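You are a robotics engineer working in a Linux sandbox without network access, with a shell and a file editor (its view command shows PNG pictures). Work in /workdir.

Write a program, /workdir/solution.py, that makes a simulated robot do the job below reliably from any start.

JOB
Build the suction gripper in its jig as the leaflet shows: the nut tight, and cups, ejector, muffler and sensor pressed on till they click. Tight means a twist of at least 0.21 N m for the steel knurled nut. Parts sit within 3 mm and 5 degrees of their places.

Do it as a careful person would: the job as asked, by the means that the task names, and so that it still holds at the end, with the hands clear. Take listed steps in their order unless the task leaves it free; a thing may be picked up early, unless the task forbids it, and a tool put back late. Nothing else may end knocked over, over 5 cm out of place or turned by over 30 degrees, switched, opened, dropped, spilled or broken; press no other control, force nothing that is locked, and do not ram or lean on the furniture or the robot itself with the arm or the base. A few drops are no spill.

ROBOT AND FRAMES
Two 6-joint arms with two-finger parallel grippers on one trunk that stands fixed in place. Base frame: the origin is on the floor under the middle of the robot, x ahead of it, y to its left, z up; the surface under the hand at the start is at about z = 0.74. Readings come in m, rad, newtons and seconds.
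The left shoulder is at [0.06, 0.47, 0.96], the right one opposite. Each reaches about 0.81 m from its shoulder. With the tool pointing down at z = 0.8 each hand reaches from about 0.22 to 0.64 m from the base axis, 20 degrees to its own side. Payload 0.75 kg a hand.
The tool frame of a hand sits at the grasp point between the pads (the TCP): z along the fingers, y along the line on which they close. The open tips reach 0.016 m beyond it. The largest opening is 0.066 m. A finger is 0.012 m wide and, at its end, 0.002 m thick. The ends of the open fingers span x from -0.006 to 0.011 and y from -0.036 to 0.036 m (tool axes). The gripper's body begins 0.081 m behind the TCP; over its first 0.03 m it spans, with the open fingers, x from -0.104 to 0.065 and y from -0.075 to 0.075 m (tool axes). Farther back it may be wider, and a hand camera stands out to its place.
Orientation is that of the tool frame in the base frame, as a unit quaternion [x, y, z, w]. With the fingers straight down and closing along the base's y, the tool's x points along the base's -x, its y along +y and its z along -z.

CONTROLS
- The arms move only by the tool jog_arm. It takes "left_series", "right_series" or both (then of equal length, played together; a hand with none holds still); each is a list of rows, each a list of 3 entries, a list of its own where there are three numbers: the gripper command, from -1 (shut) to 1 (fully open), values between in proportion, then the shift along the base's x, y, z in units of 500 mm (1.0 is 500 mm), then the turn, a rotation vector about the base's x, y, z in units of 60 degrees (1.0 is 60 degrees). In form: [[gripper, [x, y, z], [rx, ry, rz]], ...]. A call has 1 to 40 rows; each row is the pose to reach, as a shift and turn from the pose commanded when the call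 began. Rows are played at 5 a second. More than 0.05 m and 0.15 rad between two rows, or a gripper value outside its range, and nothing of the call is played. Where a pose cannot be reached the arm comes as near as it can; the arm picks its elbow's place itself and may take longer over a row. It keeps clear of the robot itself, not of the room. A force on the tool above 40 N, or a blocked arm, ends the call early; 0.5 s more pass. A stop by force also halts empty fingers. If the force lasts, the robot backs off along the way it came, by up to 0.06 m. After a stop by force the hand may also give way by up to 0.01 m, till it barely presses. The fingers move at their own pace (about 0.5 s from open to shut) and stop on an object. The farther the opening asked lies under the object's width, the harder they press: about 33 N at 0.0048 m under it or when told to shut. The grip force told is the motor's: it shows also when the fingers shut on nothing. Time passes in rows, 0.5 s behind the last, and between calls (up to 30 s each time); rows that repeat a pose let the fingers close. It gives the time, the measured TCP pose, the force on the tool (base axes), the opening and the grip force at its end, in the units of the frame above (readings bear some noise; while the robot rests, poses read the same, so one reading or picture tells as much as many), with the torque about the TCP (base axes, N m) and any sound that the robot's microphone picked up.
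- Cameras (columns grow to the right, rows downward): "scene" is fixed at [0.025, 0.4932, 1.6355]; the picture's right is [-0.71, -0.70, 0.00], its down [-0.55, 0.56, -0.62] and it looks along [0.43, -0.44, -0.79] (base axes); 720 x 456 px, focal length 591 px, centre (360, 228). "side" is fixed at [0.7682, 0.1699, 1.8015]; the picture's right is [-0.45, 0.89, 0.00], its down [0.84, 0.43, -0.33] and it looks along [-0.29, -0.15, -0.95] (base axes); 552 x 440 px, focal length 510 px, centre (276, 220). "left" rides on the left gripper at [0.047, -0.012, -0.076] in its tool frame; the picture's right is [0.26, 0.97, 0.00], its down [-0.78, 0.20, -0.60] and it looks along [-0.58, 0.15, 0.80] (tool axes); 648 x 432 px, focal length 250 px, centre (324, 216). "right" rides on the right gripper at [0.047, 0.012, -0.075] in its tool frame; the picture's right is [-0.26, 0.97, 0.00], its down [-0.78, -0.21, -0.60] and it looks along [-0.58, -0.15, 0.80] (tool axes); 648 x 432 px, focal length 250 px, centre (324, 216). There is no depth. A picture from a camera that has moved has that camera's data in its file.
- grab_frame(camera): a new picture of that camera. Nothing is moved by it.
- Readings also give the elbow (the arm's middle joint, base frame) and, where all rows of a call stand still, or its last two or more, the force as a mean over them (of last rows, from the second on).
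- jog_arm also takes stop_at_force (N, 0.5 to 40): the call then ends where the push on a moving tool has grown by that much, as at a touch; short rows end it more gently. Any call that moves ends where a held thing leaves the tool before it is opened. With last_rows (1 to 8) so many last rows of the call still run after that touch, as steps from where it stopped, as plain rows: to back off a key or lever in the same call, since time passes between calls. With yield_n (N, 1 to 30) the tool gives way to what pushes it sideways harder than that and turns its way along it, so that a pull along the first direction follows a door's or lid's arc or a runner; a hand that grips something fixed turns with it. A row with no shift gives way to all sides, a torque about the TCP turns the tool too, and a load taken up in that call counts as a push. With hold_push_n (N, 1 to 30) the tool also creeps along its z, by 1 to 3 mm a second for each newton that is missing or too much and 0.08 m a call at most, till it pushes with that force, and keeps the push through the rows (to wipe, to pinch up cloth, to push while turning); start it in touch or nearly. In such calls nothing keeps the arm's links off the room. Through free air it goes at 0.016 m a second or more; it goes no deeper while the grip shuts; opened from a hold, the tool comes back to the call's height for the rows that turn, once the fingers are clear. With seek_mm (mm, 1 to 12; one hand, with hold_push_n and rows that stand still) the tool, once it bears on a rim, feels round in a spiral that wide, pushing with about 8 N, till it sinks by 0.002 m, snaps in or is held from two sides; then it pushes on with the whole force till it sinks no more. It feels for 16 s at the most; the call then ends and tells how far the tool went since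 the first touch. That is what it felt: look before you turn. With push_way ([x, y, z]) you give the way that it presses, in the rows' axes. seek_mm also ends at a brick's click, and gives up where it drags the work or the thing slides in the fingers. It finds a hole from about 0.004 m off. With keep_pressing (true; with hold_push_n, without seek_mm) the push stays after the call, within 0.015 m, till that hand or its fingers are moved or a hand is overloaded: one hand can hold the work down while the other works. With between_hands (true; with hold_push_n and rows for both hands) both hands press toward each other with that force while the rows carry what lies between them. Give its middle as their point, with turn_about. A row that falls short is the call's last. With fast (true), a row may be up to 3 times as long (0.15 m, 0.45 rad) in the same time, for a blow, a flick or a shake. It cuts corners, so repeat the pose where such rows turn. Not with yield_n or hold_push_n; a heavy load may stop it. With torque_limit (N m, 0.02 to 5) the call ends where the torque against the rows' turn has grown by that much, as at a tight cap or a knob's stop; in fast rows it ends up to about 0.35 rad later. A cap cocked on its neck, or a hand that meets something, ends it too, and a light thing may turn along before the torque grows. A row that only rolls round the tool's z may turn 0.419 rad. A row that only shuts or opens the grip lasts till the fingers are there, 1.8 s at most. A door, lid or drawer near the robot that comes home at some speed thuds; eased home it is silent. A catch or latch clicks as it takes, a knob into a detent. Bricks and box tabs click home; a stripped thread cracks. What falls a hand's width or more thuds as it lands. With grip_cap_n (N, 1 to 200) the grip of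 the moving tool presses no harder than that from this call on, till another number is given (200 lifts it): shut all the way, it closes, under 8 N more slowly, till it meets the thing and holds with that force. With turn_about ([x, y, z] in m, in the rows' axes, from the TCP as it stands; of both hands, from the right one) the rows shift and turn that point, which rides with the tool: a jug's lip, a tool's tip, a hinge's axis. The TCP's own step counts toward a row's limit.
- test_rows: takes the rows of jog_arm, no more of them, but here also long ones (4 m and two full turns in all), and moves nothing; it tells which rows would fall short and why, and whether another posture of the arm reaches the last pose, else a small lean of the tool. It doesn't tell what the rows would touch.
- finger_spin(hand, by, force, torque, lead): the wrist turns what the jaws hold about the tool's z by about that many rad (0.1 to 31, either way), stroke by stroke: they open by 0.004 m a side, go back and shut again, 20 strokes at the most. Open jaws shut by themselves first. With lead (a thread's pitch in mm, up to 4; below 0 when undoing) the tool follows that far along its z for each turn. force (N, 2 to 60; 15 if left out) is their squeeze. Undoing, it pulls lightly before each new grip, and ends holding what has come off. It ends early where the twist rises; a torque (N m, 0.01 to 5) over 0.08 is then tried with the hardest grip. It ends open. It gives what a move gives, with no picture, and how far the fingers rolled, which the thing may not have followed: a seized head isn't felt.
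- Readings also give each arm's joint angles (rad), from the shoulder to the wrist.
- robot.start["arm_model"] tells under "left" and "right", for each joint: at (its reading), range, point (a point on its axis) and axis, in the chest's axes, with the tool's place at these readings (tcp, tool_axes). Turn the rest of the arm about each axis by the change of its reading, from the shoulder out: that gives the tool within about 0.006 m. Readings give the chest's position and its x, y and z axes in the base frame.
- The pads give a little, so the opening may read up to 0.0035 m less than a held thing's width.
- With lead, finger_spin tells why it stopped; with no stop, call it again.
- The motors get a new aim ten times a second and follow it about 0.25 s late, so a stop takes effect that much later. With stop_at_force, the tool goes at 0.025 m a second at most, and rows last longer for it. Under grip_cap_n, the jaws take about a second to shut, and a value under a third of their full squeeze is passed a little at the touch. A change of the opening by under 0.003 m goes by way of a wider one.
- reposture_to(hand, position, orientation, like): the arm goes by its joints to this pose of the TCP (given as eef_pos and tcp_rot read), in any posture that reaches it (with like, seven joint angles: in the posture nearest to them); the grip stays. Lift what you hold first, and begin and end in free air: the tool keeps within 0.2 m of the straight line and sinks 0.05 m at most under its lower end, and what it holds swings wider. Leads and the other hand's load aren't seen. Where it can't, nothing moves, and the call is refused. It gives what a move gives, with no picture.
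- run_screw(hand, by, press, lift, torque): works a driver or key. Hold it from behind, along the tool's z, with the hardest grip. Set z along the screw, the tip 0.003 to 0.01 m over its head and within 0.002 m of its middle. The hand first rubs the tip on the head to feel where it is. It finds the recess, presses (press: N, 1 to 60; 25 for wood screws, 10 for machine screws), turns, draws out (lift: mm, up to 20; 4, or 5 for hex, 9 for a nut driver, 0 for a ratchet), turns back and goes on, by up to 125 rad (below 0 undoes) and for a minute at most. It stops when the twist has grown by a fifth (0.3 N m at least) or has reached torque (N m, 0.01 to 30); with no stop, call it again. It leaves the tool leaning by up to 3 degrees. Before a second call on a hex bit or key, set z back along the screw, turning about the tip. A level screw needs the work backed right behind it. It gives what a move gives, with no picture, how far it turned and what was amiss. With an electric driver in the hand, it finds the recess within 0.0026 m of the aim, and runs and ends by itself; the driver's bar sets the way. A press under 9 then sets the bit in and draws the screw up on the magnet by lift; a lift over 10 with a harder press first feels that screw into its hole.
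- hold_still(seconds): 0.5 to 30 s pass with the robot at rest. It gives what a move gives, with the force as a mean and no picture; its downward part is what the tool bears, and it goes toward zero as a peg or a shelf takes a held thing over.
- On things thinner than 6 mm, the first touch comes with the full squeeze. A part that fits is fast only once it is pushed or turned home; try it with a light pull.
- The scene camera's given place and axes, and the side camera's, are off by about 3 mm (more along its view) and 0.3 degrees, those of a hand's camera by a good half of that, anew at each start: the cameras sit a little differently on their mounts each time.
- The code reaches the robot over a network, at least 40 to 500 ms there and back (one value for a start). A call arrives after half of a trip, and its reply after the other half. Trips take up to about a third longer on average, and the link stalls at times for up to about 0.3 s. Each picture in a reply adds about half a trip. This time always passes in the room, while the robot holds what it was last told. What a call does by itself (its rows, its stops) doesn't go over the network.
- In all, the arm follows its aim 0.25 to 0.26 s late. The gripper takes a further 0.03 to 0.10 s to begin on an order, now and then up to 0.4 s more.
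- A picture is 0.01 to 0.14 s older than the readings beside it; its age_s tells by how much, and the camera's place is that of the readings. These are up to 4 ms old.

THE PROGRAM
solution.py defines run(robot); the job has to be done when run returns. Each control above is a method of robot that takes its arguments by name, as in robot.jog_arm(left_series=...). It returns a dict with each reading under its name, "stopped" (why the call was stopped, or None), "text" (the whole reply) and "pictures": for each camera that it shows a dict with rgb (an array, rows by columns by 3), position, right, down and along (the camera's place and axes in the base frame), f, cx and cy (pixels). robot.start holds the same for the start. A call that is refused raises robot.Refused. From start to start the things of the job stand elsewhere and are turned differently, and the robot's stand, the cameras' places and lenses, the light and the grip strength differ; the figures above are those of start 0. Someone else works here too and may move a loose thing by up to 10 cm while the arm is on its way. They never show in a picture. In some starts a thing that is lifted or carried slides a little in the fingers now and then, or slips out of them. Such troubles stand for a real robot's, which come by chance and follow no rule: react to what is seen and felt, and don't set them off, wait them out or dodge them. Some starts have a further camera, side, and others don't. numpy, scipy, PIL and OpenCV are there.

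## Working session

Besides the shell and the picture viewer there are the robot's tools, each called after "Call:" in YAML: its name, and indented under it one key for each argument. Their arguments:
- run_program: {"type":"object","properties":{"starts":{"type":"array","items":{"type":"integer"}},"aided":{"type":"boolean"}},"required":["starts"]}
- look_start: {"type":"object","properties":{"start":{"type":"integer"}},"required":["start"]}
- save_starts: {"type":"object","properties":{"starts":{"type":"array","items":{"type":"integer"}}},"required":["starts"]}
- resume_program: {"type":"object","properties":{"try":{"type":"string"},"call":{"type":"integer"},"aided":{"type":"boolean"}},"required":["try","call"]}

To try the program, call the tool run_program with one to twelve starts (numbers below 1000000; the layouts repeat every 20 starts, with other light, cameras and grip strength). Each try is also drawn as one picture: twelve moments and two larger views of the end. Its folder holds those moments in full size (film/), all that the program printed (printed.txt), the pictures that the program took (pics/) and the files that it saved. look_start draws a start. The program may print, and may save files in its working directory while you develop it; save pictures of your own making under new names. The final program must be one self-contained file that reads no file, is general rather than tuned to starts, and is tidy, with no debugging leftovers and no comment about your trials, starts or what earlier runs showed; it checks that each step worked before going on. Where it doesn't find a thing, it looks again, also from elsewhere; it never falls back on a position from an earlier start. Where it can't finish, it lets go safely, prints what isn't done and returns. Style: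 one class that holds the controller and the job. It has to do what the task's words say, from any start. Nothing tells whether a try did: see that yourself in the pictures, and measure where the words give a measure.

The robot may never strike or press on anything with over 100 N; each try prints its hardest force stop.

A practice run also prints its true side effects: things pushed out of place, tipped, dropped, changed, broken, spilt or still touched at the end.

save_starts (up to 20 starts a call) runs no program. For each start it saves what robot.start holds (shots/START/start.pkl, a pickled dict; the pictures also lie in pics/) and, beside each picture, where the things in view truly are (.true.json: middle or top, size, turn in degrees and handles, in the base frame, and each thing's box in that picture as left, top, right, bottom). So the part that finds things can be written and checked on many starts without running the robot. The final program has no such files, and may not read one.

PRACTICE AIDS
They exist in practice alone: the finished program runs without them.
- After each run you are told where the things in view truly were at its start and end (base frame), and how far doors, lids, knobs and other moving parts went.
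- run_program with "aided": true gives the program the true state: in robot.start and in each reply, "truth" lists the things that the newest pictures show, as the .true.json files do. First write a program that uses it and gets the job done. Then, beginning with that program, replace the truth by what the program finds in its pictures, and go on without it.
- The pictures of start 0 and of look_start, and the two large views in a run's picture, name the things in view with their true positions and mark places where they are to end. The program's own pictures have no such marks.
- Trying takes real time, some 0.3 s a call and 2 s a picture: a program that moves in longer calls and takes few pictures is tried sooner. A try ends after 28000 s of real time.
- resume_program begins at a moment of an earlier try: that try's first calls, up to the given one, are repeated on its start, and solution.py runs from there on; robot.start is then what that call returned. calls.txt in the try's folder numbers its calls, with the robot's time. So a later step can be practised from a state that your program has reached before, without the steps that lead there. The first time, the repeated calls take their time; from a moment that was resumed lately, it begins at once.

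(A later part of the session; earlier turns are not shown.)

```bash
cd /workdir; sed -n 1,520p src/f_builder.py
```

```text
# ---------------------------------------------------------------- the job

def handling(width, grip, entries, force=4.0, weight=0.0, holes=((0, 0),)):
    """Where a part is held and how wide it is there, the heights above its seat at which it meets a guide (mm), its
    weight where that counts (N), and the places that have to find their guides."""
    return SimpleNamespace(width=width * MM, grip=np.array(grip) * MM, entries=np.array(entries) * MM, force=force,
                           weight=weight, holes=np.array([(x, y, 0) for x, y in holes]) * MM)


def twins(T, period, step=15 * DEG):
    """The poses that are as good as this one for a part that looks alike each period of a turn (0: at any turn)."""
    return [T @ upright((0, 0, 0), yaw) for yaw in np.arange(0, FULL_TURN - 0.01, period or step)]


def grasps_of(part):
    """Poses of the hand in a part's axes."""
    how = HANDLING[part.name]
    jaws = fingers(how.width + 0.014)
    headings = {0: [0], FULL_TURN: [0, np.pi]}.get(part.period, np.arange(0, 360, 15) * DEG)
    return [SimpleNamespace(hand=hand_pose(how.grip, heading, tilt), width=how.width, jaws=jaws)
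            for tilt in np.arange(10, 51, 4) * DEG for heading in headings]


FULL_TURN = 2 * np.pi
HANDLING = {
    "flange": handling(40, (0, 0, 27), [8], weight=1.3),
    "stem": handling(16, (0, 0, 17), [10]),
    "frame": handling(28, (-35, -90, 6), [40, 20], 2.0, 2.7, STEM_PLACES),
    "nut": handling(31.4, (0, 0, 10), [12], weight=0.8),
    "ejector": handling(24, (0, 0, 16), [7]),
    "sensor": handling(26, (0, 0, 15), [7]),
    "muffler": handling(15.6, (0, 0, 19), [10]),
    "sleeve": handling(17.8, (0, 0, 13), [34]),
    "cup": handling(30, (0, 0, 23), [13]),
}
HANDOVER_COST = 4
CLICKING = ("ejector", "sensor", "muffler", "cup")
LOOKS_ALIKE = {"flange": 0, "nut": 0, "stem": 0, "sleeve": 0, "cup": 0, "muffler": 0, "holder": np.pi / 2}
SKINS = {name: skin(shape) for name, shape in SHAPES.items()}
BENCH = ((0.27, 0.76), (-0.56, 0.58))
LOOKOUTS = [(0.53, 0.02), (0.55, 0.33), (0.43, -0.2), (0.61, -0.22), (0.53, -0.38), (0.42, 0.2), (0.64, 0.2),
            (0.42, 0.45), (0.65, 0.45), (0.4, -0.4), (0.66, -0.42), (0.38, 0.0)]
FULL_OPENING = 0.066
SCATTER = np.array([0.5, 1.2, 1.8, 1.5, 1.3, 2]) * 1e-3


class GripperBuilder:
    """Steers the two arms by their cameras and builds the gripper."""

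    def __init__(self, robot):
        self.robot = robot
        self.things = []
        self.views = {}
        self.jig = None
        self.clicked = False
        self.left, self.right = self.arms = [self.new_arm(side) for side in ("left", "right")]
        self.take_readings(robot.start)
        for arm in self.arms:
            arm.aim = self.aim_for(arm, arm.q)

    def new_arm(self, side):
        hand, start = body([], np.eye(4), name="hand"), self.robot.start
        return SimpleNamespace(side=side, shoulder=SHOULDERS[side] + start["chest position"], hand=hand,
                               told_mount=inverse(read_pose(start, side)) @ told_pose(start["pictures"][side]),
                               camera=body([], camera_mount(side), parent=hand), bulk=hand_body(side), load=None,
                               errors=np.zeros(len(ERROR_SPREAD)), doubt=np.diag(ERROR_SPREAD ** 2), q=None, aim=None,
                               bias=np.zeros(6), last_look=None, opening=None, jaws=FULL_OPENING, parked=False, sure=False)

    def other(self, arm):
        return self.right if arm is self.left else self.left

    # ------------------------------------------------------------ moving

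    def take_readings(self, reply):
        self.reply = reply
        self.clicked |= "snap" in reply["text"] or "click" in reply["text"]
        for arm in self.arms:
            joints = np.delete(reply[f"{arm.side}_joint angles"], 2) * JOINT_SIGNS[arm.side]
            self.note_pose(arm, read_pose(reply, arm.side), joints)
            opening = reply[f"{arm.side}_opening"]
            if arm.opening is None or abs(opening - arm.opening) > 0.25 * MM:
                arm.opening, arm.hand.shape = opening, fingers(opening)

    def note_pose(self, arm, T, joints):
        """Merges a reading of the tool's pose with one of the joints: each is rounded, in its own way."""
        weights = np.repeat([8, 0.85], 3)
        J = slopes_of(arm_pose, joints) * weights[:, None]
        miss = twist_between(arm_pose(joints), shifted(T, -arm.shoulder)) * weights
        arm.q = joints + np.linalg.solve(J.T @ J + np.eye(6), J.T @ miss)
        arm.hand.T = true_pose(arm, arm.q)

    def jog(self, arm, aims):
        """Plays joint aims as rows. Tells whether all of them were played."""
        arm.parked = False
        steps = [arm.aim]
        for aim in aims:
            step = twist_between(arm_pose(steps[-1]), arm_pose(aim))
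            count = int(max(np.linalg.norm(step[:3]) / 0.04, np.linalg.norm(step[3:]) / 0.12)) + 1
            steps += list(np.linspace(steps[-1], aim, count + 1)[1:])
        for first in range(1, len(steps), 40):
            start, rows = arm_pose(arm.aim), []
            for T in map(arm_pose, steps[first:first + 40]):
                rows.append([float(2 * arm.jaws / FULL_OPENING - 1), ((T[:3, 3] - start[:3, 3]) / 0.5).tolist(),
                             (rotation_vector(T[:3, :3] @ start[:3, :3].T) / (60 * DEG)).tolist()])
            self.take_readings(self.robot.jog_arm(**{f"{arm.side}_series": rows}))
            arm.aim = steps[first:first + 40][-1]
            whole = not (self.reply["stopped"] or "out of reach" in self.reply["text"] or "short by" in self.reply["text"])
            if not whole:
                arm.aim, arm.sure = self.aim_for(arm, arm.q), False
                break
        if arm.load and arm.opening < 0.3 * arm.grasp.width:
            part, arm.load = arm.load, None
            self.leave(part, placed(part), 5)
            raise RuntimeError(f"the {part.name} slipped out of the fingers")
        return whole

    def set_jaws(self, arm, opening):
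        arm.jaws = float(np.clip(opening, 0, FULL_OPENING))
        self.jog(arm, [arm.aim] * 3)

    def give(self, arm, q):
        """How far the joints yield to each newton that acts on the load along x, y and z."""
        return arm_pose(q)[:3, :3] @ slopes_of(lambda q: arm_pose(q) @ pose(arm.load.T[:3, 3]), q)[:3] / STIFFNESS

    def aim_for(self, arm, q, way=0.0):
        """The aim under which the joints rest at q, or come to it while they move one way or the other."""
        sag = sag_of(q)
        if arm.load and HANDLING[arm.load.name].weight:
            sag = sag - HANDLING[arm.load.name].weight * self.give(arm, q)[2]
        return q - sag - arm.bias + way * drag_of(sag)

    def relax(self, arm):
        """Takes the strain off the joints, so that they stay where they are."""
        self.jog(arm, np.linspace(arm.aim, self.aim_for(arm, arm.q), 3)[1:])

    def glide(self, arm, goal, pitch=0.02, relax=True):
        """Goes straight to a pose."""
        start, path = arm.hand.T, [arm.q]
        turn = rotation_vector(start[:3, :3].T @ goal[:3, :3])
        count = int(max(np.linalg.norm(goal[:3, 3] - start[:3, 3]) / pitch, np.linalg.norm(turn) / 0.1)) + 1
        for share in np.arange(1, count + 1) / count:
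            T = shifted(start @ twist_pose(np.r_[0, 0, 0, share * turn]), share * (goal[:3, 3] - start[:3, 3]))
            path.append(joints_for(arm, T, path[-1][3]))
        return self.follow(arm, path, relax)

    def aims_along(self, arm, path):
        """The aims for a path of joint angles, each joint's leading it by its friction."""
        aims, way, turned_at = [], np.zeros(6), path[0]
        for q, ahead in zip(path, path[1:] + path[-1:]):
            way = np.where(np.abs(ahead - turned_at) > 0.0005, np.sign(ahead - turned_at), way)
            turned_at = np.where(way * (ahead - turned_at) > 0, ahead, turned_at)
            aims.append(self.aim_for(arm, q, way))
        return [(arm.aim + aims[0]) / 2, *aims]

    def follow(self, arm, path, relax=True):
        aims = self.aims_along(arm, path)
        whole = self.jog(arm, [*aims, *(np.linspace(aims[-1], self.aim_for(arm, path[-1]), 3) if relax else aims[-1:])])
        if whole and relax:
            arm.bias = np.clip(arm.bias + 0.35 * np.clip(arm.q - path[-1], -0.008, 0.008), -0.012, 0.012)
        return whole

    def short_step(self, arm, goal, points, upward=1.3 * MM):
        """The step of the joints that brings points of the hand to their places. Each joint that moves adds its own
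        scatter, while friction holds the others still, so only those are moved that are worth it."""
        def error(q):
            T = true_pose(arm, q)
            shifts = (moved(T, points) - moved(goal, points)) / [0.5 * MM, 0.5 * MM, upward] / len(points) ** 0.5
            return np.r_[shifts.ravel(), twist_between(goal, T)[3:] / (0.9 * DEG)]

        miss = -error(arm.q)
        J = np.array([error(arm.q + 1e-5 * step) + miss for step in np.eye(6)]).T / 1e-5
        scatter = np.c_[np.diag(SCATTER), np.linalg.pinv(slopes_of(arm_pose, arm.q))[:, :3] * 0.4 * MM]
        choices = []
        for code in range(1, 64):
            used = np.array([code >> k & 1 for k in range(6)], bool)
            step = np.zeros(6)
            step[used] = np.linalg.solve(J[:, used].T @ J[:, used] + np.eye(used.sum()) / 0.1 ** 2, J[:, used].T @ miss)
            choices.append((np.sum((miss - J @ step) ** 2) + np.sum((J[:, used] @ scatter[used]) ** 2), step))
        return min(choices, key=lambda choice: choice[0])[1]

    def nudge(self, arm, goal, points):
        return self.follow(arm, list(np.linspace(arm.q, arm.q + self.short_step(arm, goal, points), 3)))

    def reached(self, arm, goal, points, beside, above):
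        offsets = moved(arm.hand.T, points) - moved(goal, points)
        return np.hypot(*offsets.T[:2]).max() < beside and np.abs(offsets[:, 2]).max() < above

    def settle(self, arm, goal, points, beside, above=1.5 * MM):
        for _ in range(4):
            if self.reached(arm, goal, points, beside, above):
                return
            self.nudge(arm, goal, points)

    def regain_aim(self, arm):
        """Orders the arm's pose outright, in free air: rows only count from an aim, and a stop changes that."""
        aim = self.aim_for(arm, arm.q)
        T = shifted(arm_pose(aim), arm.shoulder)
        try:
            self.take_readings(self.robot.reposture_to(
                hand=arm.side, position=T[:3, 3].tolist(), like=np.insert(aim * JOINT_SIGNS[arm.side], 2, 0).tolist(),
                orientation=Rotation.from_matrix(T[:3, :3]).as_quat().tolist()))
        except self.robot.Refused:
            return
        arm.aim, arm.sure = aim, not self.reply["stopped"]

    def travel(self, arm, goal):
        """Goes to a pose, as high as it takes to pass over everything."""
        cloud = self.obstacles(arm.load)
        start = arm.hand.T
        for level in min(start[2, 3], goal[2, 3]) + np.arange(0, 0.25, 0.015):
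            ends = [self.within_reach(arm, shifted(T, max(0, level - T[2, 3]) * UP)) for T in (start, goal)]
            path = np.linspace(joints_for(arm, ends[0], arm.q[3]), joints_for(arm, ends[1]), 14)
            if all(min(self.gaps(arm, true_pose(arm, q), cloud)) > 0.02 for q in path):
                break
        if level > start[2, 3] + 2 * MM:
            self.glide(arm, ends[0], relax=False)
        if not arm.sure:
            self.regain_aim(arm)
        count = int(max(np.abs(path[-1] - path[0]) / [0.05, 0.06, 0.08, 0.12, 0.12, 0.12])) + 2
        self.follow(arm, list(np.linspace(arm.q, path[-1], count)))
        if level > goal[2, 3] + 2 * MM:
            self.glide(arm, goal)

    def within_reach(self, arm, T):
        wrist = wrist_place(from_shoulder(arm, T))
        excess = np.hypot(wrist[0], wrist[1]) - np.sqrt(0.594 ** 2 - wrist[2] ** 2)
        return shifted(T, -max(0, excess) * unit(wrist * [1, 1, 0]))

    def heading_to(self, arm, point):
        return np.arctan2(point[1] - arm.shoulder[1], point[0] - arm.shoulder[0])

    def park(self, arm):
        if not arm.parked:
            self.travel(arm, hand_pose(np.array([0.36, 0.92 * arm.shoulder[1], TABLE + 0.2]), 0, 0))
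            arm.parked = True

    # ------------------------------------------------------------ planning

    def obstacles(self, *left_out):
        clouds = [moved(placed(b), SKINS[b.name]) for b in self.things if not any(rides_on(b, o) for o in left_out)]
        return np.vstack(clouds + [np.zeros((0, 3))])

    def gaps(self, arm, T, cloud, jaws=None):
        """The room round the fingers with their load, and round the rest of the hand."""
        cloud = cloud[np.sum((cloud - moved(T, [0, 0, -0.05])) ** 2, axis=1) < 0.26 ** 2]
        tips = gap_to(jaws or arm.hand.shape, T, cloud)
        if arm.load and not jaws:
            tips = min(tips, gap_to(arm.load.shape, T @ arm.load.T, cloud))
        corners = moved(from_shoulder(arm, T), np.vstack([part.corners for part in arm.bulk]))
        platform = np.maximum(corners[:, 0] - 0.16, corners[:, 2] + 0.125).min()
        return tips, min(gap_to(arm.bulk, T, cloud), platform - 0.01)

    def strain(self, arm, T, cloud, jaws, limit=np.inf):
        """A cost of working at a pose and of coming up to it: tilt, tight reach, a straight wrist, little room."""
        poses = [backed_off(T, distance) for distance in (0, 0.02, 0.05)]
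        reach = max(np.linalg.norm(wrist_place(from_shoulder(arm, there))) - 0.002 * k for k, there in enumerate(poses))
        cost = (max(0, reach - 0.5) / 0.045) ** 2 + (max(0, reach - 0.565) / 0.018) ** 2
        cost += (np.arccos(-T[2, 2]) / (40 * DEG)) ** 2
        if reach > 0.592 or cost > limit:
            return np.inf
        joints = np.array([joints_for(arm, there) for there in poses])
        cost += (max(0, 0.35 - joints[:, 4].min()) / 0.15) ** 2 + joints[0, 3] ** 2 + 0.5 * joints[0, 5] ** 2
        if np.any(joints < JOINT_RANGE[0]) or np.any(joints > JOINT_RANGE[1]) or joints[:, 4].min() < 0.1 or cost > limit:
            return np.inf
        tips, bulk = np.min([self.gaps(arm, there, cloud, jaws) for there in poses], axis=0)
        if tips < 0.5 * MM or bulk < 2.5 * MM:
            return np.inf
        return cost + (max(0, 0.016 - bulk) / 0.005) ** 2 + (max(0, 0.004 - tips) / 0.002) ** 2

    def easiest(self, arm, poses, grasp, cloud, limit=np.inf):
        """Of some poses of a part, the one that suits a grasp best, and its cost."""
        best = (np.inf, None)
        for T in poses:
            cost = self.strain(arm, T @ grasp.hand, cloud, grasp.jaws, min(limit, best[0]))
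            best = (cost, T) if cost < best[0] else best
        return best

    def plan(self, arm, part, start, goals):
        """The easiest way for an arm to take a part from a pose to one of some others."""
        cloud, best = self.obstacles(part), SimpleNamespace(cost=np.inf)
        for grasp in grasps_of(part):
            first, here = self.easiest(arm, twins(start, part.period) if part.period == 0 else [start], grasp, cloud,
                                       best.cost)
            if first < best.cost:
                second, there = self.easiest(arm, goals, grasp, cloud, best.cost - first)
                if first + second < best.cost:
                    best = SimpleNamespace(cost=first + second, arm=arm, grasp=grasp, start=here, goal=there)
        return best

    def route(self, part, seats):
        """The first move on the easiest way to a seat: straight there, or to where the other hand can take over."""
        start = placed(part)
        best = min((self.plan(arm, part, start, seats) for arm in self.arms), key=lambda plan: plan.cost)
        best.final = True
        if best.cost > HANDOVER_COST + 2:
            spot = self.free_spot(part)
            for rest in [spot] if part.period == 0 else twins(spot, 0, 30 * DEG):
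                rests = twins(rest, 0) if part.period == 0 else [rest]
                first = min((self.plan(arm, part, start, rests) for arm in self.arms), key=lambda plan: plan.cost)
                if first.cost + HANDOVER_COST < best.cost:
                    first.cost += HANDOVER_COST + min(self.plan(arm, part, rest, seats).cost for arm in self.arms)
                    first.final = False
                    best = min(best, first, key=lambda plan: plan.cost)
        if not np.isfinite(best.cost):
            raise RuntimeError(f"no hand can bring the {part.name} to its place")
        return best

    def free_spot(self, part):
        """A place on the table that both hands reach, with room round it."""
        cloud = self.obstacles(part)
        spots = np.array([(x, y, TABLE) for x in np.arange(0.33, 0.44, 0.01) for y in np.arange(-0.1, 0.11, 0.01)])
        room = np.array([np.hypot(*(cloud - spot).T[:2]).min() for spot in spots])
        return pose(spots[np.argmax(np.minimum(room, 0.075) - 0.3 * np.hypot(spots[:, 0] - 0.38, spots[:, 1]))])

    # ------------------------------------------------------------ seeing

    def picture(self, arm):
        picture = self.robot.grab_frame(camera=arm.side)["pictures"][arm.side]
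        self.note_pose(arm, told_pose(picture) @ inverse(arm.told_mount), arm.q)
        return make_view(picture, arm.camera)

    def family(self, thing):
        return [thing] + [b for b in self.things if b is not thing and rides_on(b, thing)]

    def calibrate_camera(self, arm):
        """Finds how the camera sits on the hand from where it sees the fingertips."""
        sightings = []
        for opening in (0.036, FULL_OPENING):
            self.set_jaws(arm, opening)
            view = self.picture(arm)
            sightings.append((view, finger_edges(view, arm.hand, arm.opening)))
        arm.camera.cov = spread(2, 0.17)
        refine(sightings, [arm.camera], [arm.camera.T], (5, 5, 4, 3, 2, 1.5, 1, 0.8, 0.7, 0.7))

    def look(self, arm, *things, view=None):
        """Corrects the poses of the hand and of these things by a picture. Tells whether it shows all of them."""
        view, hand = view or self.picture(arm), arm.hand
        J = self.doubt_hand(arm)
        expected, scene = hand.T, self.things + [hand]
        for thing in things:
            thing.T = thing.prior
        anchors = [b for b in self.things if rides_on(b, self.jig) and not any(rides_on(b, t) for t in things)]
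        anchored = bool(anchors) and visible_edges(view, anchors, scene).weight.sum() > 25
        if anchored and align(view, anchors, [hand], scene) < 0.35:
            hand.T, anchored = expected, False
        steady = anchored
        for thing in things:
            loose = not steady and not rides_on(thing, hand)
            before = hand.T
            if thing.parent is hand:
                self.track(view, thing, scene)
            else:
                align(view, self.family(thing), [thing] + [hand] * loose, scene)
            thing.seen = self.evidence(view, thing, scene) > 0.33
            steady |= loose and thing.seen
            if not thing.seen:
                thing.T, hand.T = thing.prior, before
        seen = [thing for thing in things if thing.seen]
        shown = (anchors if anchored else []) + [b for b in self.things if any(rides_on(b, thing) for thing in seen)]
        if shown:
            for _ in range(2):
                view.edges = visible_edges(view, shown, scene)
                cov = refine([(view, view.edges)], [hand] + seen, [expected] + [b.prior for b in seen], (1, 0.7, 0.7))
            gain = arm.doubt @ J.T @ np.linalg.inv(hand.cov)
            arm.errors = arm.errors + gain @ twist_between(expected, hand.T)
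            arm.doubt = arm.doubt - gain @ (hand.cov - cov[:6, :6]) @ gain.T
            hand.T = true_pose(arm, arm.q)
        for thing in seen:
            if thing.parent is None or thing.parent is hand:
                thing.prior = thing.T
        view.anchored = anchored
        self.view = view
        return len(seen) == len(things)

    def track(self, view, part, scene):
        """Finds the load in the fingers: where it was, unless the picture speaks plainly for a slide."""
        fits = []
        for shift_mm, turn_deg, count in ((0.6, 1.2, 2), (3.5, 6, 8)):
            part.T, part.cov = part.prior, held_spread(part.prior, shift_mm, turn_deg)
            align(view, [part], [part], scene, count)
            refine([(view, visible_edges(view, [part], scene))], [part], [part.prior], (1, 0.7, 0.7))
            fits.append((self.evidence(view, part, scene), part.T))
        (stayed, part.T), (slid, T) = fits
        part.fits = (stayed, slid)
        if slid > max(stayed + 0.04, 0.33):
            part.T = part.prior = T
        part.cov = held_spread(part.prior, 0.6, 1.2)

    def doubt_hand(self, arm):
        """Lets what was learned at the last look fade with the way gone since, and gives the hand its covariance."""
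        fade = np.ones(len(ERROR_SPREAD))
        if arm.last_look is not None:
            fade[PASSING] = np.exp(-np.linalg.norm(arm.q - arm.last_look) - 0.02)
        arm.errors, arm.last_look = arm.errors * fade, arm.q
        arm.doubt = arm.doubt * np.outer(fade, fade) + np.diag(ERROR_SPREAD ** 2 * (1 - fade ** 2))
        J = slopes_of(lambda errors: true_pose(arm, arm.q, errors), arm.errors)
        arm.hand.T, arm.hand.cov = true_pose(arm, arm.q), J @ arm.doubt @ J.T
        return J

    def evidence(self, view, thing, scene):
        """From 0 to 1, how well a picture bears out the edges and the colours of a thing where it is thought to be."""
        bodies = self.family(thing)
        edges = visible_edges(view, bodies, scene)
        if edges.weight.sum() < 3:
            return 0.0
        _, pixels, normals, _ = edge_pixels(view, edges)
        offset, strength = nearest_edges(view, edges, pixels, normals, np.full(len(pixels), 1.3))
        edges.match = strength ** 2 / (strength ** 2 + 0.035 ** 2) * np.exp(-0.5 * (offset / 0.9) ** 2)
        colours, thing.shown = resemblance(view, bodies, scene)
        thing.marks = (support(edges)[0], colours)
        return support(edges)[0] * colours ** 0.5

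    def overlook(self, arm, spot, turn=0.0, tilt=12 * DEG, distance=0.31):
        """Goes to where the camera has a spot of the table in plain view."""
        self.park(self.other(arm))
        spot = np.array([spot[0], spot[1], TABLE])
        axes = hand_pose(spot, self.heading_to(arm, spot) + turn, tilt)[:3, :3]
        eye = spot - distance * axes @ np.array([-0.29, 0, 0.957])
        arm.jaws = FULL_OPENING
        self.travel(arm, self.within_reach(arm, pose(eye - axes @ arm.camera.T[:3, 3], axes)))

    def view_of(self, spot):
        """A picture of a spot of the table; it is taken once and then kept."""
        if spot not in self.views:
            arm = self.left if spot[1] > -0.02 else self.right
            self.overlook(arm, spot)
            view = self.picture(arm)
            self.look(arm, view=view)
            view.hand = body(arm.hand.shape, arm.hand.T, arm.hand.cov)
            view.camera = body([], arm.camera.T, parent=view.hand)
            self.views[spot] = view
        return self.views[spot]

    def match(self, view, thing, levels, area):
        """The best pose for a thing in a picture, and its merit."""
        bodies, period = self.family(thing), LOOKS_ALIKE.get(thing.name, FULL_TURN)
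        known = [b for b in self.things if not rides_on(b, thing)] + [view.hand]
        rests, hand_pose_before = [pose(level * UP) for level in levels], view.hand.T
        free = [thing] + [view.hand] * (self.jig is None)
        results = [(0.0, thing.T)]
        for T in likely_poses(view, bodies, rests, period, area, covered(view, known)):
            thing.T, thing.cov = T, resting_spread(T, 5, 5 if period else 0.1)
            align(view, bodies, free, known)
            results.append((self.evidence(view, thing, known) * min(1, thing.shown + 0.3), thing.T))
            view.hand.T = hand_pose_before
        return max(results, key=lambda result: result[0])

    def find(self, thing, near, levels=(TABLE,)):
        """Searches the bench for a thing, from a point outward, till it is plainly seen."""
        best = (0.0, None)
        for spot in sorted({near, *LOOKOUTS}, key=lambda spot: np.hypot(spot[0] - near[0], spot[1] - near[1])):
            best = max(best, self.match(self.view_of(spot), thing, levels, BENCH), key=lambda result: result[0])
            if best[0] > 0.55:
                break
        if best[0] < 0.4:
            raise RuntimeError(f"the {thing.name} was not found")
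        self.leave(thing, best[1], 5)

    def find_again(self, part):
        """Searches for a part that is not where it was: first for what it stood in, then for the part itself."""
        self.views, stand = {}, part.parent
        if stand is not None and not rides_on(stand, self.jig):
            self.find(stand, tuple(placed(stand)[:2, 3]))
            if self.shows(self.view_of(tuple(placed(part)[:2, 3])), part):
                return
        self.leave(part, placed(part), 5)
        self.find(part, tuple(part.T[:2, 3]), (TABLE, TABLE + (0.014 if part.name == "frame" else 0.008)))

    def shows(self, view, part):
        """Whether a picture shows a part where it should be."""
        known = [b for b in self.things if b is not part] + [view.hand]
        copy = body(part.shape, placed(part), resting_spread(placed(part), 4, 0.1))
        align(view, [copy], [copy], known)
        return self.evidence(view, copy, known) > 0.4

    def leave(self, thing, T, doubt_mm):
        """Notes that a thing rests loose at a pose."""
        thing.parent, thing.T, thing.prior = None, T, T
        thing.cov = resting_spread(T, doubt_mm, doubt_mm if LOOKS_ALIKE.get(thing.name, 1) else 0.1)

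    def attach(self, thing, parent, T, cov):
        thing.parent, thing.T, thing.prior, thing.cov = parent, T, T, cov

    def add(self, name, parent=None, at=(0, 0, 0)):
        thing = body(SHAPES[name], np.eye(4), name=name)
        thing.period = LOOKS_ALIKE.get(name, FULL_TURN)
        self.attach(thing, parent, pose(np.array(at) * MM), spread([0.6, 0.6, 0.15], 0.2))
        self.things.append(thing)
        return thing

    def survey(self):
        for arm in self.arms:
            self.park(arm)
            self.calibrate_camera(arm)
        self.view_of(LOOKOUTS[0])
        jig = self.add("jig")
        self.find(jig, LOOKOUTS[0])
        self.jig, self.views = jig, {}
        jig.T = upright(np.r_[jig.T[:2, 3], TABLE], yaw_of(jig.T))
        for arm in self.arms:
            for turn, tilt, distance in ((0, 12, 0.3), (-35, 25, 0.22), (35, 25, 0.22)):
                self.overlook(arm, jig.T[:3, 3], turn * DEG, tilt * DEG, distance)
                self.look(arm)
        for name, near, level in (("frame", 3, 0.014), ("flange", 2, 0), ("holder", 4, 0), ("ejector", 2, 0),
                                  ("sensor", 4, 0), ("nut", 2, 0), ("tray", 1, 0)):
            self.view_of(LOOKOUTS[near])
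            thing = self.add(name)
            if name == "holder":
                self.add("muffler", thing, (0, 0, 14))
            if name == "tray":
                for kind, x in (("stem", 60), ("sleeve", 0), ("cup", -60)):
                    for y in TRAY_COLUMNS:
                        self.add(kind, thing, (x, y, 8))
            self.find(thing, LOOKOUTS[near], (TABLE + level,))
        self.views = {}

    def named(self, name):
        return [thing for thing in self.things if thing.name == name]
```

```bash
cd /workdir; sed -n 520,720p src/f_builder.py; cat exp5.py; cat tools/devtail.py; cat tools/build.py; cat tools/sm.sh
```

```text
        return [thing for thing in self.things if thing.name == name]

    # ------------------------------------------------------------ handling

    def look_at(self, arm, part):
        """Looks at a resting part, together with what it stands in."""
        chain = [part.parent, part] if part.parent not in (None, self.jig) else [part]
        return self.look(arm, *chain)

    def pick(self, part, plan):
        """Takes a part up. Tells whether the hand has it."""
        arm, grasp = plan.arm, plan.grasp
        self.park(self.other(arm))
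        self.turn_over(part, inverse(placed(part)) @ plan.start)

        def hand():
            return placed(part) @ grasp.hand

        arm.jaws = FULL_OPENING
        self.travel(arm, backed_off(hand(), 0.075))
        if not self.look_at(arm, part):
            return False
        arm.jaws = min(FULL_OPENING, grasp.width + 0.014)
        self.glide(arm, backed_off(hand(), 0.022))
        if not self.look_at(arm, part):
            return False
        self.settle(arm, backed_off(hand(), 0.022), [GRIP_POINT], 2 * MM, 3 * MM)
        self.glide(arm, shifted(hand(), 0.5 * MM * UP), 0.005)
        self.look_at(arm, part)
        self.settle(arm, hand(), [GRIP_POINT], 1.2 * MM, 1.2 * MM)
        self.set_jaws(arm, 0)
        if abs(arm.opening - grasp.width + 0.001) > 0.004:
            self.set_jaws(arm, grasp.width + 0.014)
            self.glide(arm, backed_off(arm.hand.T, 0.05))
            return False
        part.cov = resting_spread(placed(part), 1.2, 3 if part.period == FULL_TURN else 0.1)
        self.look_at(arm, part)
        held = inverse(arm.hand.T) @ placed(part)
        self.attach(part, arm.hand, held, held_spread(held, 0.6, 1.2))
        arm.load, arm.grasp = part, grasp
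        self.glide(arm, shifted(arm.hand.T, 0.025 * UP), 0.008)
        return True

    def let_go(self, arm, parent, T, cov):
        part, arm.load = arm.load, None
        self.relax(arm)
        self.set_jaws(arm, arm.grasp.width + 0.012)
        self.attach(part, parent, T, cov)
        self.glide(arm, backed_off(arm.hand.T, 0.05), 0.012)

    def set_down(self, arm, goal):
        """Stands the load on the table."""
        part = arm.load
        self.travel(arm, backed_off(goal @ inverse(part.T), 0.03))
        self.look(arm, part)
        self.glide(arm, shifted(goal, 5 * MM * UP) @ inverse(part.T), 0.01)
        self.bear(arm, self.sinking(arm, self.height_of(part, goal) + 1.5 * MM), 0)
        T = upright(np.r_[placed(part)[:2, 3], goal[2, 3]], yaw_of(placed(part)))
        self.let_go(arm, None, T, resting_spread(T, 2, 2 if part.period == FULL_TURN else 0.1))
        self.look(arm, part)
        self.leave(part, part.T, 4)

    def sinking(self, arm, drop):
        """The step of the joints that takes the hand straight down."""
        return joints_for(arm, shifted(arm.hand.T, -drop * UP), arm.q[3]) - arm.q

    def bear(self, arm, step, force, sway=False):
        """Takes a step of the joints and then bears straight down with the load. A mere order to go deeper would
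        push it outward. A swaying force helps it down a chamfer on which friction holds it."""
        count = int(np.linalg.norm(twist_between(arm_pose(arm.q), arm_pose(arm.q + step))[:3]) / (2.5 * MM)) + 2
        aims = self.aims_along(arm, list(np.linspace(arm.q, arm.q + step, count)))
        pushes = [-force * share * UP for share in (0, 0.5, 1, 1)]
        if sway:
            axes = rot_z(self.heading_to(arm, arm.hand.T[:3, 3]))
            pushes += [axes @ [0.3 * np.cos(a) - 0.25, 0.15 * np.sin(a), -1] * force for a in np.arange(4, 15) * np.pi / 4]
            pushes += [-force * UP] * 2
        return self.jog(arm, [*aims, *(aims[-1] + np.array(pushes) @ self.give(arm, arm.q + step))])

    def height_of(self, part, seat):
        """How far the highest of a part's holes still is above its seat."""
        holes = HANDLING[part.name].holes
        return (moved(placed(part), holes) - moved(seat, holes))[:, 2].max()

    def work_down(self, arm, seat, level, stalls=0):
        """Works the load down its guides to a height above its seat. Tells whether it got there."""
        part = arm.load
        while stalls < 3:
            left = self.height_of(part, seat) - level
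            if left < 1.5 * MM:
                return True
            force = HANDLING[part.name].force * (1 + 0.25 * stalls)
            self.bear(arm, self.sinking(arm, 1 * MM if stalls else min(left, 12 * MM)), force, sway=stalls > 0)
            stalls = stalls + 1 if self.height_of(part, seat) - level > left - 1.5 * MM else 0
        return self.height_of(part, seat) - level < 1.5 * MM

    def thread(self, arm, home, guides, entry):
        """Brings the load over a rim that it meets at some height above its seat, home(). Tells whether it went in.
        A touch swings the leaning hand outward, and friction locks it against going back, so it lands a little short."""
        part = arm.load
        how = HANDLING[part.name]
        outward, short = unit(arm.hand.T[:3, 2] * [1, 1, 0]), 1.2 * MM

        def over(height):
            return shifted(home(), (entry + height) * UP - short * outward) @ inverse(part.T)

        def beyond():
            return (placed(part)[:3, 3] - home()[:3, 3]) @ outward

        for _ in range(7):
            self.glide(arm, over(5 * MM), 0.005)
            self.look(arm, *guides, part)
            holes = moved(part.T, how.holes)
            self.settle(arm, over(5 * MM), holes, 1.3 * MM, 3.5 * MM)
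            self.bear(arm, self.short_step(arm, over(-3 * MM), holes, 2 * MM), 0.6 * how.force)
            if self.height_of(part, home()) > entry - 1 * MM and beyond() < -0.5 * MM:
                self.bear(arm, self.sinking(arm, 5 * MM), 0.3 * how.force)
            if self.height_of(part, home()) < entry - 0.5 * MM and self.work_down(arm, home(), entry - 5.5 * MM, 1):
                self.look(arm, *guides, part)
                if self.height_of(part, home()) < entry - 3 * MM:
                    return True
            short = np.clip(short + 0.3 * beyond(), 0, 2.5 * MM)
        return False

    def insert(self, arm, home, guides=()):
        """Threads the load into its guides and lowers it to its seat. Tells whether it got there."""
        entries = HANDLING[arm.load.name].entries
        self.travel(arm, backed_off(shifted(home(), entries[0] * UP) @ inverse(arm.load.T), 0.04))
        self.look(arm, *guides, arm.load)
        self.clicked = False
        for entry in entries:
            if not self.thread(arm, home, guides, entry):
                break
            if self.work_down(arm, home(), 0):
                return True
        return False

    def press(self, arm, forces):
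        """Pushes the load straight down with these forces in turn, till it clicks."""
        for force in forces:
            if self.clicked or not self.bear(arm, self.sinking(arm, 1 * MM), force):
                break
        return self.clicked

    def read_boss(self, arm):
        """Holds the flange up to the other hand's camera to see how its boss, hidden from above, is turned."""
        flange, viewer = arm.load, self.other(arm)
        spot = np.array([0.47, 0.08 * arm.shoulder[1], TABLE + 0.16])
        heading = self.heading_to(viewer, spot)
        axes = hand_pose(spot, heading, 34 * DEG)[:3, :3]
        eye = spot - 0.2 * np.array([np.cos(heading), np.sin(heading), 0.12])
        yaws, merits = np.arange(0, 90, 2) * DEG, 0
        for turn in np.array([0, 20, 40]) * DEG * -np.sign(arm.shoulder[1]):
            self.travel(arm, upright(spot, self.heading_to(arm, spot) + turn) @ inverse(flange.T))
            if turn == 0:
                self.travel(viewer, pose(eye - axes @ viewer.camera.T[:3, 3], axes))
            merits += boss_merits(self.picture(viewer), flange, [arm.hand, viewer.hand], yaws)
        self.park(viewer)
        merits = merits + 0.6 * (np.roll(merits, 1) + np.roll(merits, -1))
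        self.turn_over(flange, upright((0, 0, 0), yaws[merits.argmax()]))
        flange.period = np.pi / 2

    def turn_over(self, part, twin):
        """Gives a part other axes of its own, without changing where it is."""
        turn = np.kron(np.eye(2), twin[:3, :3])
        part.T, part.prior, part.cov = part.T @ twin, part.prior @ twin, turn.T @ part.cov @ turn

    def best_seat(self, arm, seats):
        """The seat that the hand can best bring its load to as it holds it now."""
        grasp = SimpleNamespace(hand=inverse(arm.load.T), jaws=arm.grasp.jaws)
        return self.easiest(arm, seats, grasp, self.obstacles(arm.load))

    def fetch(self, part, seat):
        """Gets a part into a hand that can bring it to its seat. Gives that hand, and the seat turned to suit it."""
        for _ in range(6):
            plan = self.route(part, twins(seat, part.period))
            arm = plan.arm
            if not self.pick(part, plan):
                self.find_again(part)
                continue
            rest = placed(part)
            if part.name == "flange" and part.period == 0:
                self.read_boss(arm)
            cost, turned_seat = self.best_seat(arm, twins(seat, part.period))
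            if cost < (HANDOVER_COST + 6 if part.name == "flange" or not plan.final else np.inf):
                return arm, turned_seat
            goals = twins(self.free_spot(part), 0) if plan.final else [plan.goal]
            self.set_down(arm, self.best_seat(arm, goals)[1] if part.name == "flange" else plan.goal)

    def fit(self, part, base, at, guides=()):
        """Puts a part on its seat, which lies at a place in the axes of another thing."""
        local = pose(np.array(at) * MM)
        arm, seat = self.fetch(part, placed(base) @ local)
        local = inverse(placed(base)) @ seat
        if not self.insert(arm, lambda: placed(base) @ local, guides):
            raise RuntimeError("insert failed")
        if part.name in CLICKING:
            self.press(arm, (5, 8, 11, 14, 17, 20))
        self.let_go(arm, base, local, spread([0.7, 0.7, 3], [1, 1, 2 if part.period else 0.1]))
        self.look(arm, part)
        self.attach(part, base, part.T, spread(0.5, [1, 1, 0.1]))
def job(b):
    todo=getattr(b,'todo',0)
    def step(k,f):
        if todo<=k<STOP and k not in SKIP: f(); b.todo=k+1; b.checkpoint(f'{k}')
    one=lambda n:b.named(n)[0]
    def loose(n): return [p for p in b.named(n) if not rides_on(p,b.jig)][0]
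    step(0,b.survey)
    step(1,lambda:b.fit(one('flange'),b.jig,(0,0,10)))
    for k,at in enumerate(STEM_PLACES): step(2+k,lambda:b.fit(loose('stem'),b.jig,(*at,22)))
    step(6,lambda:b.fit(one('frame'),b.jig,(0,0,44)))
    step(8,lambda:b.fit(one('ejector'),one('frame'),(0,52,8)))
    step(9,lambda:b.fit(one('sensor'),one('frame'),(0,-52,8)))
    step(10,lambda:b.fit(one('muffler'),one('ejector'),(6.1,0,25)))
    for k,at in enumerate(STEM_PLACES): step(11+k,lambda:b.fit(loose('sleeve'),one('frame'),(*at,8)))
    for k,at in enumerate(STEM_PLACES): step(15+k,lambda:b.fit(loose('cup'),one('frame'),(*at,28)))
    for a in b.arms: b.park(a)
STOP=99
SKIP=()
import pickle, time, traceback, os
np.set_printoptions(linewidth=200, suppress=True, precision=2)
U6 = np.array([MM] * 3 + [DEG] * 3)
RESUME = None; T0 = time.time()
LOGF = open('log.txt', 'w')
def say(*a):
    print(*a, file=LOGF, flush=True)
def overlay(view, edges, zoom=1.5):
    im = cv2.resize(np.clip(view.image * min(2.0, 110 / view.image.mean()), 0, 255).astype(np.uint8)[..., ::-1], None, fx=zoom, fy=zoom, interpolation=cv2.INTER_CUBIC)
    if edges is not None and len(edges.points):
        px = edge_pixels(view, edges)[1]; m = getattr(edges, 'match', np.zeros(len(px)))
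        for p, k in zip(px, m):
            cv2.circle(im, tuple(((p + 0.5) * zoom * 16 - 8).astype(int)), 8, (0, 255, 0) if k > 0.4 else (0, 0, 255), -1, cv2.LINE_AA, 4)
    return im[::-1, ::-1]
class Spy:
    def __init__(s, robot):
        s.r = robot; s.start = robot.start; s.Refused = robot.Refused; s.n = 0; s.truth = robot.start.get('truth'); s.pic = None
    def __getattr__(s, name):
        def call(**kw):
            s.n += 1
            try: r = getattr(s.r, name)(**kw)
            except s.Refused as e:
                say(s.n, name, 'REFUSED', e); raise
            if r.get('truth'): s.truth = r['truth']
            if name == 'grab_frame': s.pic = list(r['pictures'].values())[0]
            else:
                odd = [l for l in r['text'].split('\n') if not l.startswith(('left_', 'right_', 'chest', 'clock', 'left joints', 'right joints', 'truth', 'stops so far')) and l]
                if odd or r['stopped']: say('   #', s.n, name, r['stopped'], odd)
            return r
        return call
class Dev(GripperBuilder):
    def __init__(s, robot):
        s.moves = []; s.looks = []
        if RESUME:
            st = pickle.load(open(RESUME, 'rb')); s.__dict__.update(st['state']); s.robot = Spy(robot); s.robot.n = st['n']; s.clicked = False; s.moves = []; s.looks = []
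        else: super().__init__(Spy(robot))
    def state(s): return {k: v for k, v in s.__dict__.items() if k not in ('robot', 'moves', 'looks', 'view', 'reply', 'views')} | dict(views={})
    def checkpoint(s, tag):
        s.take_readings(s.robot.hold_still(seconds=0.5))
        pickle.dump(dict(state=s.state(), n=s.robot.n), open(f'cp_{s.robot.n}.pkl', 'wb')); say('=== checkpoint', tag, s.robot.n, 'clock', s.reply['clock'], 'cpu', round(time.process_time()), 'wall', round(time.time() - T0))
    def rec(s, kind, arm, q0, extra):
        s.moves.append((s.robot.n, kind, arm.side, q0, arm.q.copy(), arm.aim.copy(), extra, s.reply.get(arm.side + '_force'), s.reply.get(arm.side + '_moment'), arm.load.name if arm.load else None, s.reply['clock']))
    def jog(s, arm, aims):
        q0, a0 = arm.q, arm.aim; ok = super().jog(arm, aims); s.rec('jog', arm, q0, np.array([a0] + list(aims))); return ok
    def travel(s, arm, goal):
        super().travel(arm, goal); say(s.robot.n, 'travel', arm.side, 'tcp', arm.hand.T[:3, 3] * 1e3, 'q', arm.q, 'miss', (arm.hand.T[:3, 3] - goal[:3, 3]) * 1e3, 't', s.reply['clock'])
    def glide(s, arm, goal, *a, **k):
        d = goal[:3, 3] - arm.hand.T[:3, 3]; ok = super().glide(arm, goal, *a, **k)
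        say(s.robot.n, 'glide', arm.side, 'by', d * 1e3, 'miss', (arm.hand.T[:3, 3] - goal[:3, 3]) * 1e3, 'qerr', ((arm.q - joints_for(arm, goal, arm.q[3])) * 1e3).round(0), 'F', s.reply[arm.side + '_force']); return ok
    def nudge(s, arm, goal, point):
        m = lambda: np.r_[(moved(arm.hand.T, point) - moved(goal, point)).mean(0) * 1e3, (rotation_vector(arm.hand.T[:3, :3] @ goal[:3, :3].T) / DEG)[:3 * (len(point) > 1)]]
        a, q0 = m(), arm.q; ok = super().nudge(arm, goal, point)
        say(s.robot.n, 'nudge', a, '->', m(), 'want', ((arm.aim - s.aim_for(arm, q0)) * 1e3).round(0), 'got', ((arm.q - q0) * 1e3).round(0)); return ok
    def height_of(s, part, seat):
        s.seat = seat; return super().height_of(part, seat)
    def insert(s, arm, home, *a):
        s.seat = home(); return super().insert(arm, home, *a)
    def bear(s, arm, step, force, sway=False):
        h = lambda: (twist_between(s.seat, placed(arm.load)) / U6).round(1); a = h(); ok = super().bear(arm, step, force, sway)
        say(s.robot.n, 'bear', arm.load.name, round(force, 1), 'sway' * bool(sway), a[:3], '->', h(), 'F', s.reply[arm.side + '_force'], 'CLICK' * s.clicked); return ok
    def set_jaws(s, arm, o):
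        super().set_jaws(arm, o); say(s.robot.n, 'jaws', round(o * 1e3, 1), '->', round(arm.opening * 1e3, 1), 'force', s.reply[arm.side + '_grasp_force'])
    def calibrate_camera(s, arm):
        super().calibrate_camera(arm); say('mount', arm.side, (arm.camera.T[:3, 3] - camera_mount(arm.side)[:3, 3]) * 1e3)
    def true_of(s, thing):
        T = placed(thing); best = None
        for t in s.robot.truth or []:
            if t['name'].split()[-1] == thing.name:
                c = moved(T, [-.006 * (thing.name == 'ejector'), 0, t['size'][2] / 2 - .01 * (thing.name == 'muffler')]); d = np.array(t['centre']) - c
                if best is None or np.linalg.norm(d) < np.linalg.norm(best[0]): best = (d, t)
        return '' if best is None else f"true {np.array(best[1]['centre']) * 1e3} yaw {best[1]['yaw'] + 90} tilt {best[1]['tilt']} d {best[0] * 1e3}"
    def look(s, arm, *things, view=None):
        view = view or s.picture(arm); T0 = arm.hand.T; pri = [t.prior for t in things]
        pre = pickle.dumps(dict(state=s.state(), side=arm.side, things=[[k for k, b in enumerate(s.things) if b is t][0] for t in things], pic=s.robot.pic)) if KEEP else None
        if pre: open(f'pre_{s.robot.n}.pkl', 'wb').write(pre)
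        ok = super().look(arm, *things, view=view); e = getattr(view, 'edges', None)
        say(s.robot.n, 'look', arm.side, 'anch' if view.anchored else '', 'hand', twist_between(T0, arm.hand.T) / U6, 'sup %.2f' % support(e)[0] if e is not None and hasattr(e, 'match') else '')
        for t, p in zip(things, pri):
            say('      ', t.name, 'ok' if t.seen else 'NOT SEEN', np.array(getattr(t, 'marks', 0)), 'v%.1f' % getattr(t, 'shown', 0), 'moved', twist_between(p, t.T) / U6, 'at', placed(t)[:3, 3] * 1e3, s.true_of(t))
        s.looks.append((s.robot.n, arm.side, arm.q.copy(), arm.hand.T.copy(), view.anchored, arm.load.name if arm.load else None))
        cv2.imwrite(f'o_{s.robot.n:04d}.jpg', overlay(view, e), [1, 88]); return ok
    def match(s, view, thing, *a):
        r = super().match(view, thing, *a); say(s.robot.n, 'match', thing.name, round(r[0], 2), r[1][:3, 3] * 1e3, round(yaw_of(r[1]) / DEG)); return r
    def route(s, part, *a):
        t = time.process_time(); p = super().route(part, *a); H = [T @ p.grasp.hand for T in (p.start, p.goal)]
        say('route', p.arm.side, part.name, round(p.cost, 1), 'final' if p.final else 'relay', 'tilt', np.array([np.arccos(-h[2, 2]) for h in H]) / DEG, 'heading', np.array([np.arctan2(-h[0, 1], h[1, 1]) for h in H]) / DEG, 'to', p.goal[:3, 3] * 1e3, 'cpu', round(time.process_time() - t, 1)); return p
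    def read_boss(s, arm):
        super().read_boss(arm); say('boss yaw in jig', (yaw_of(placed(arm.load)) - yaw_of(s.jig.T)) / DEG % 90, s.true_of(arm.load))
KEEP = True
def run(robot):
    b = Dev(robot)
    try: job(b)
    except Exception: say(traceback.format_exc()); print(traceback.format_exc()[-200:])
    pickle.dump(dict(moves=b.moves, looks=b.looks), open('rec.pkl', 'wb'))
    say('end', b.robot.n, 'cpu', round(time.process_time())); print('calls', b.robot.n)
import sys,glob
src=''.join(open(f).read() for f in sorted(glob.glob('/workdir/src/[a-z]_*.py')))
if len(sys.argv)>1:
    src+='\n\n'+open('/workdir/tools/devtail.py').read()+'\n'+open(sys.argv[1]).read()
    for a in sys.argv[2:]: src+='\n'+a+'\n'
compile(src,'solution.py','exec'); open('/workdir/solution.py','w').write(src); print(len(src.splitlines()),'lines')
#!/bin/bash
# sm.sh run... : short summary
for r in "$@"; do echo "--- $r"; grep -E "${PAT:-bear|^route|checkpoint|#|match|NOT SEEN|Error|note}" /workdir/runs/$r/log.txt | sed -E 's/ +/ /g; s/\[ /[/g; s/ ?\]/]/g' | cut -c1-${W:-140} | tail -n +${FROM:-1}; done
```

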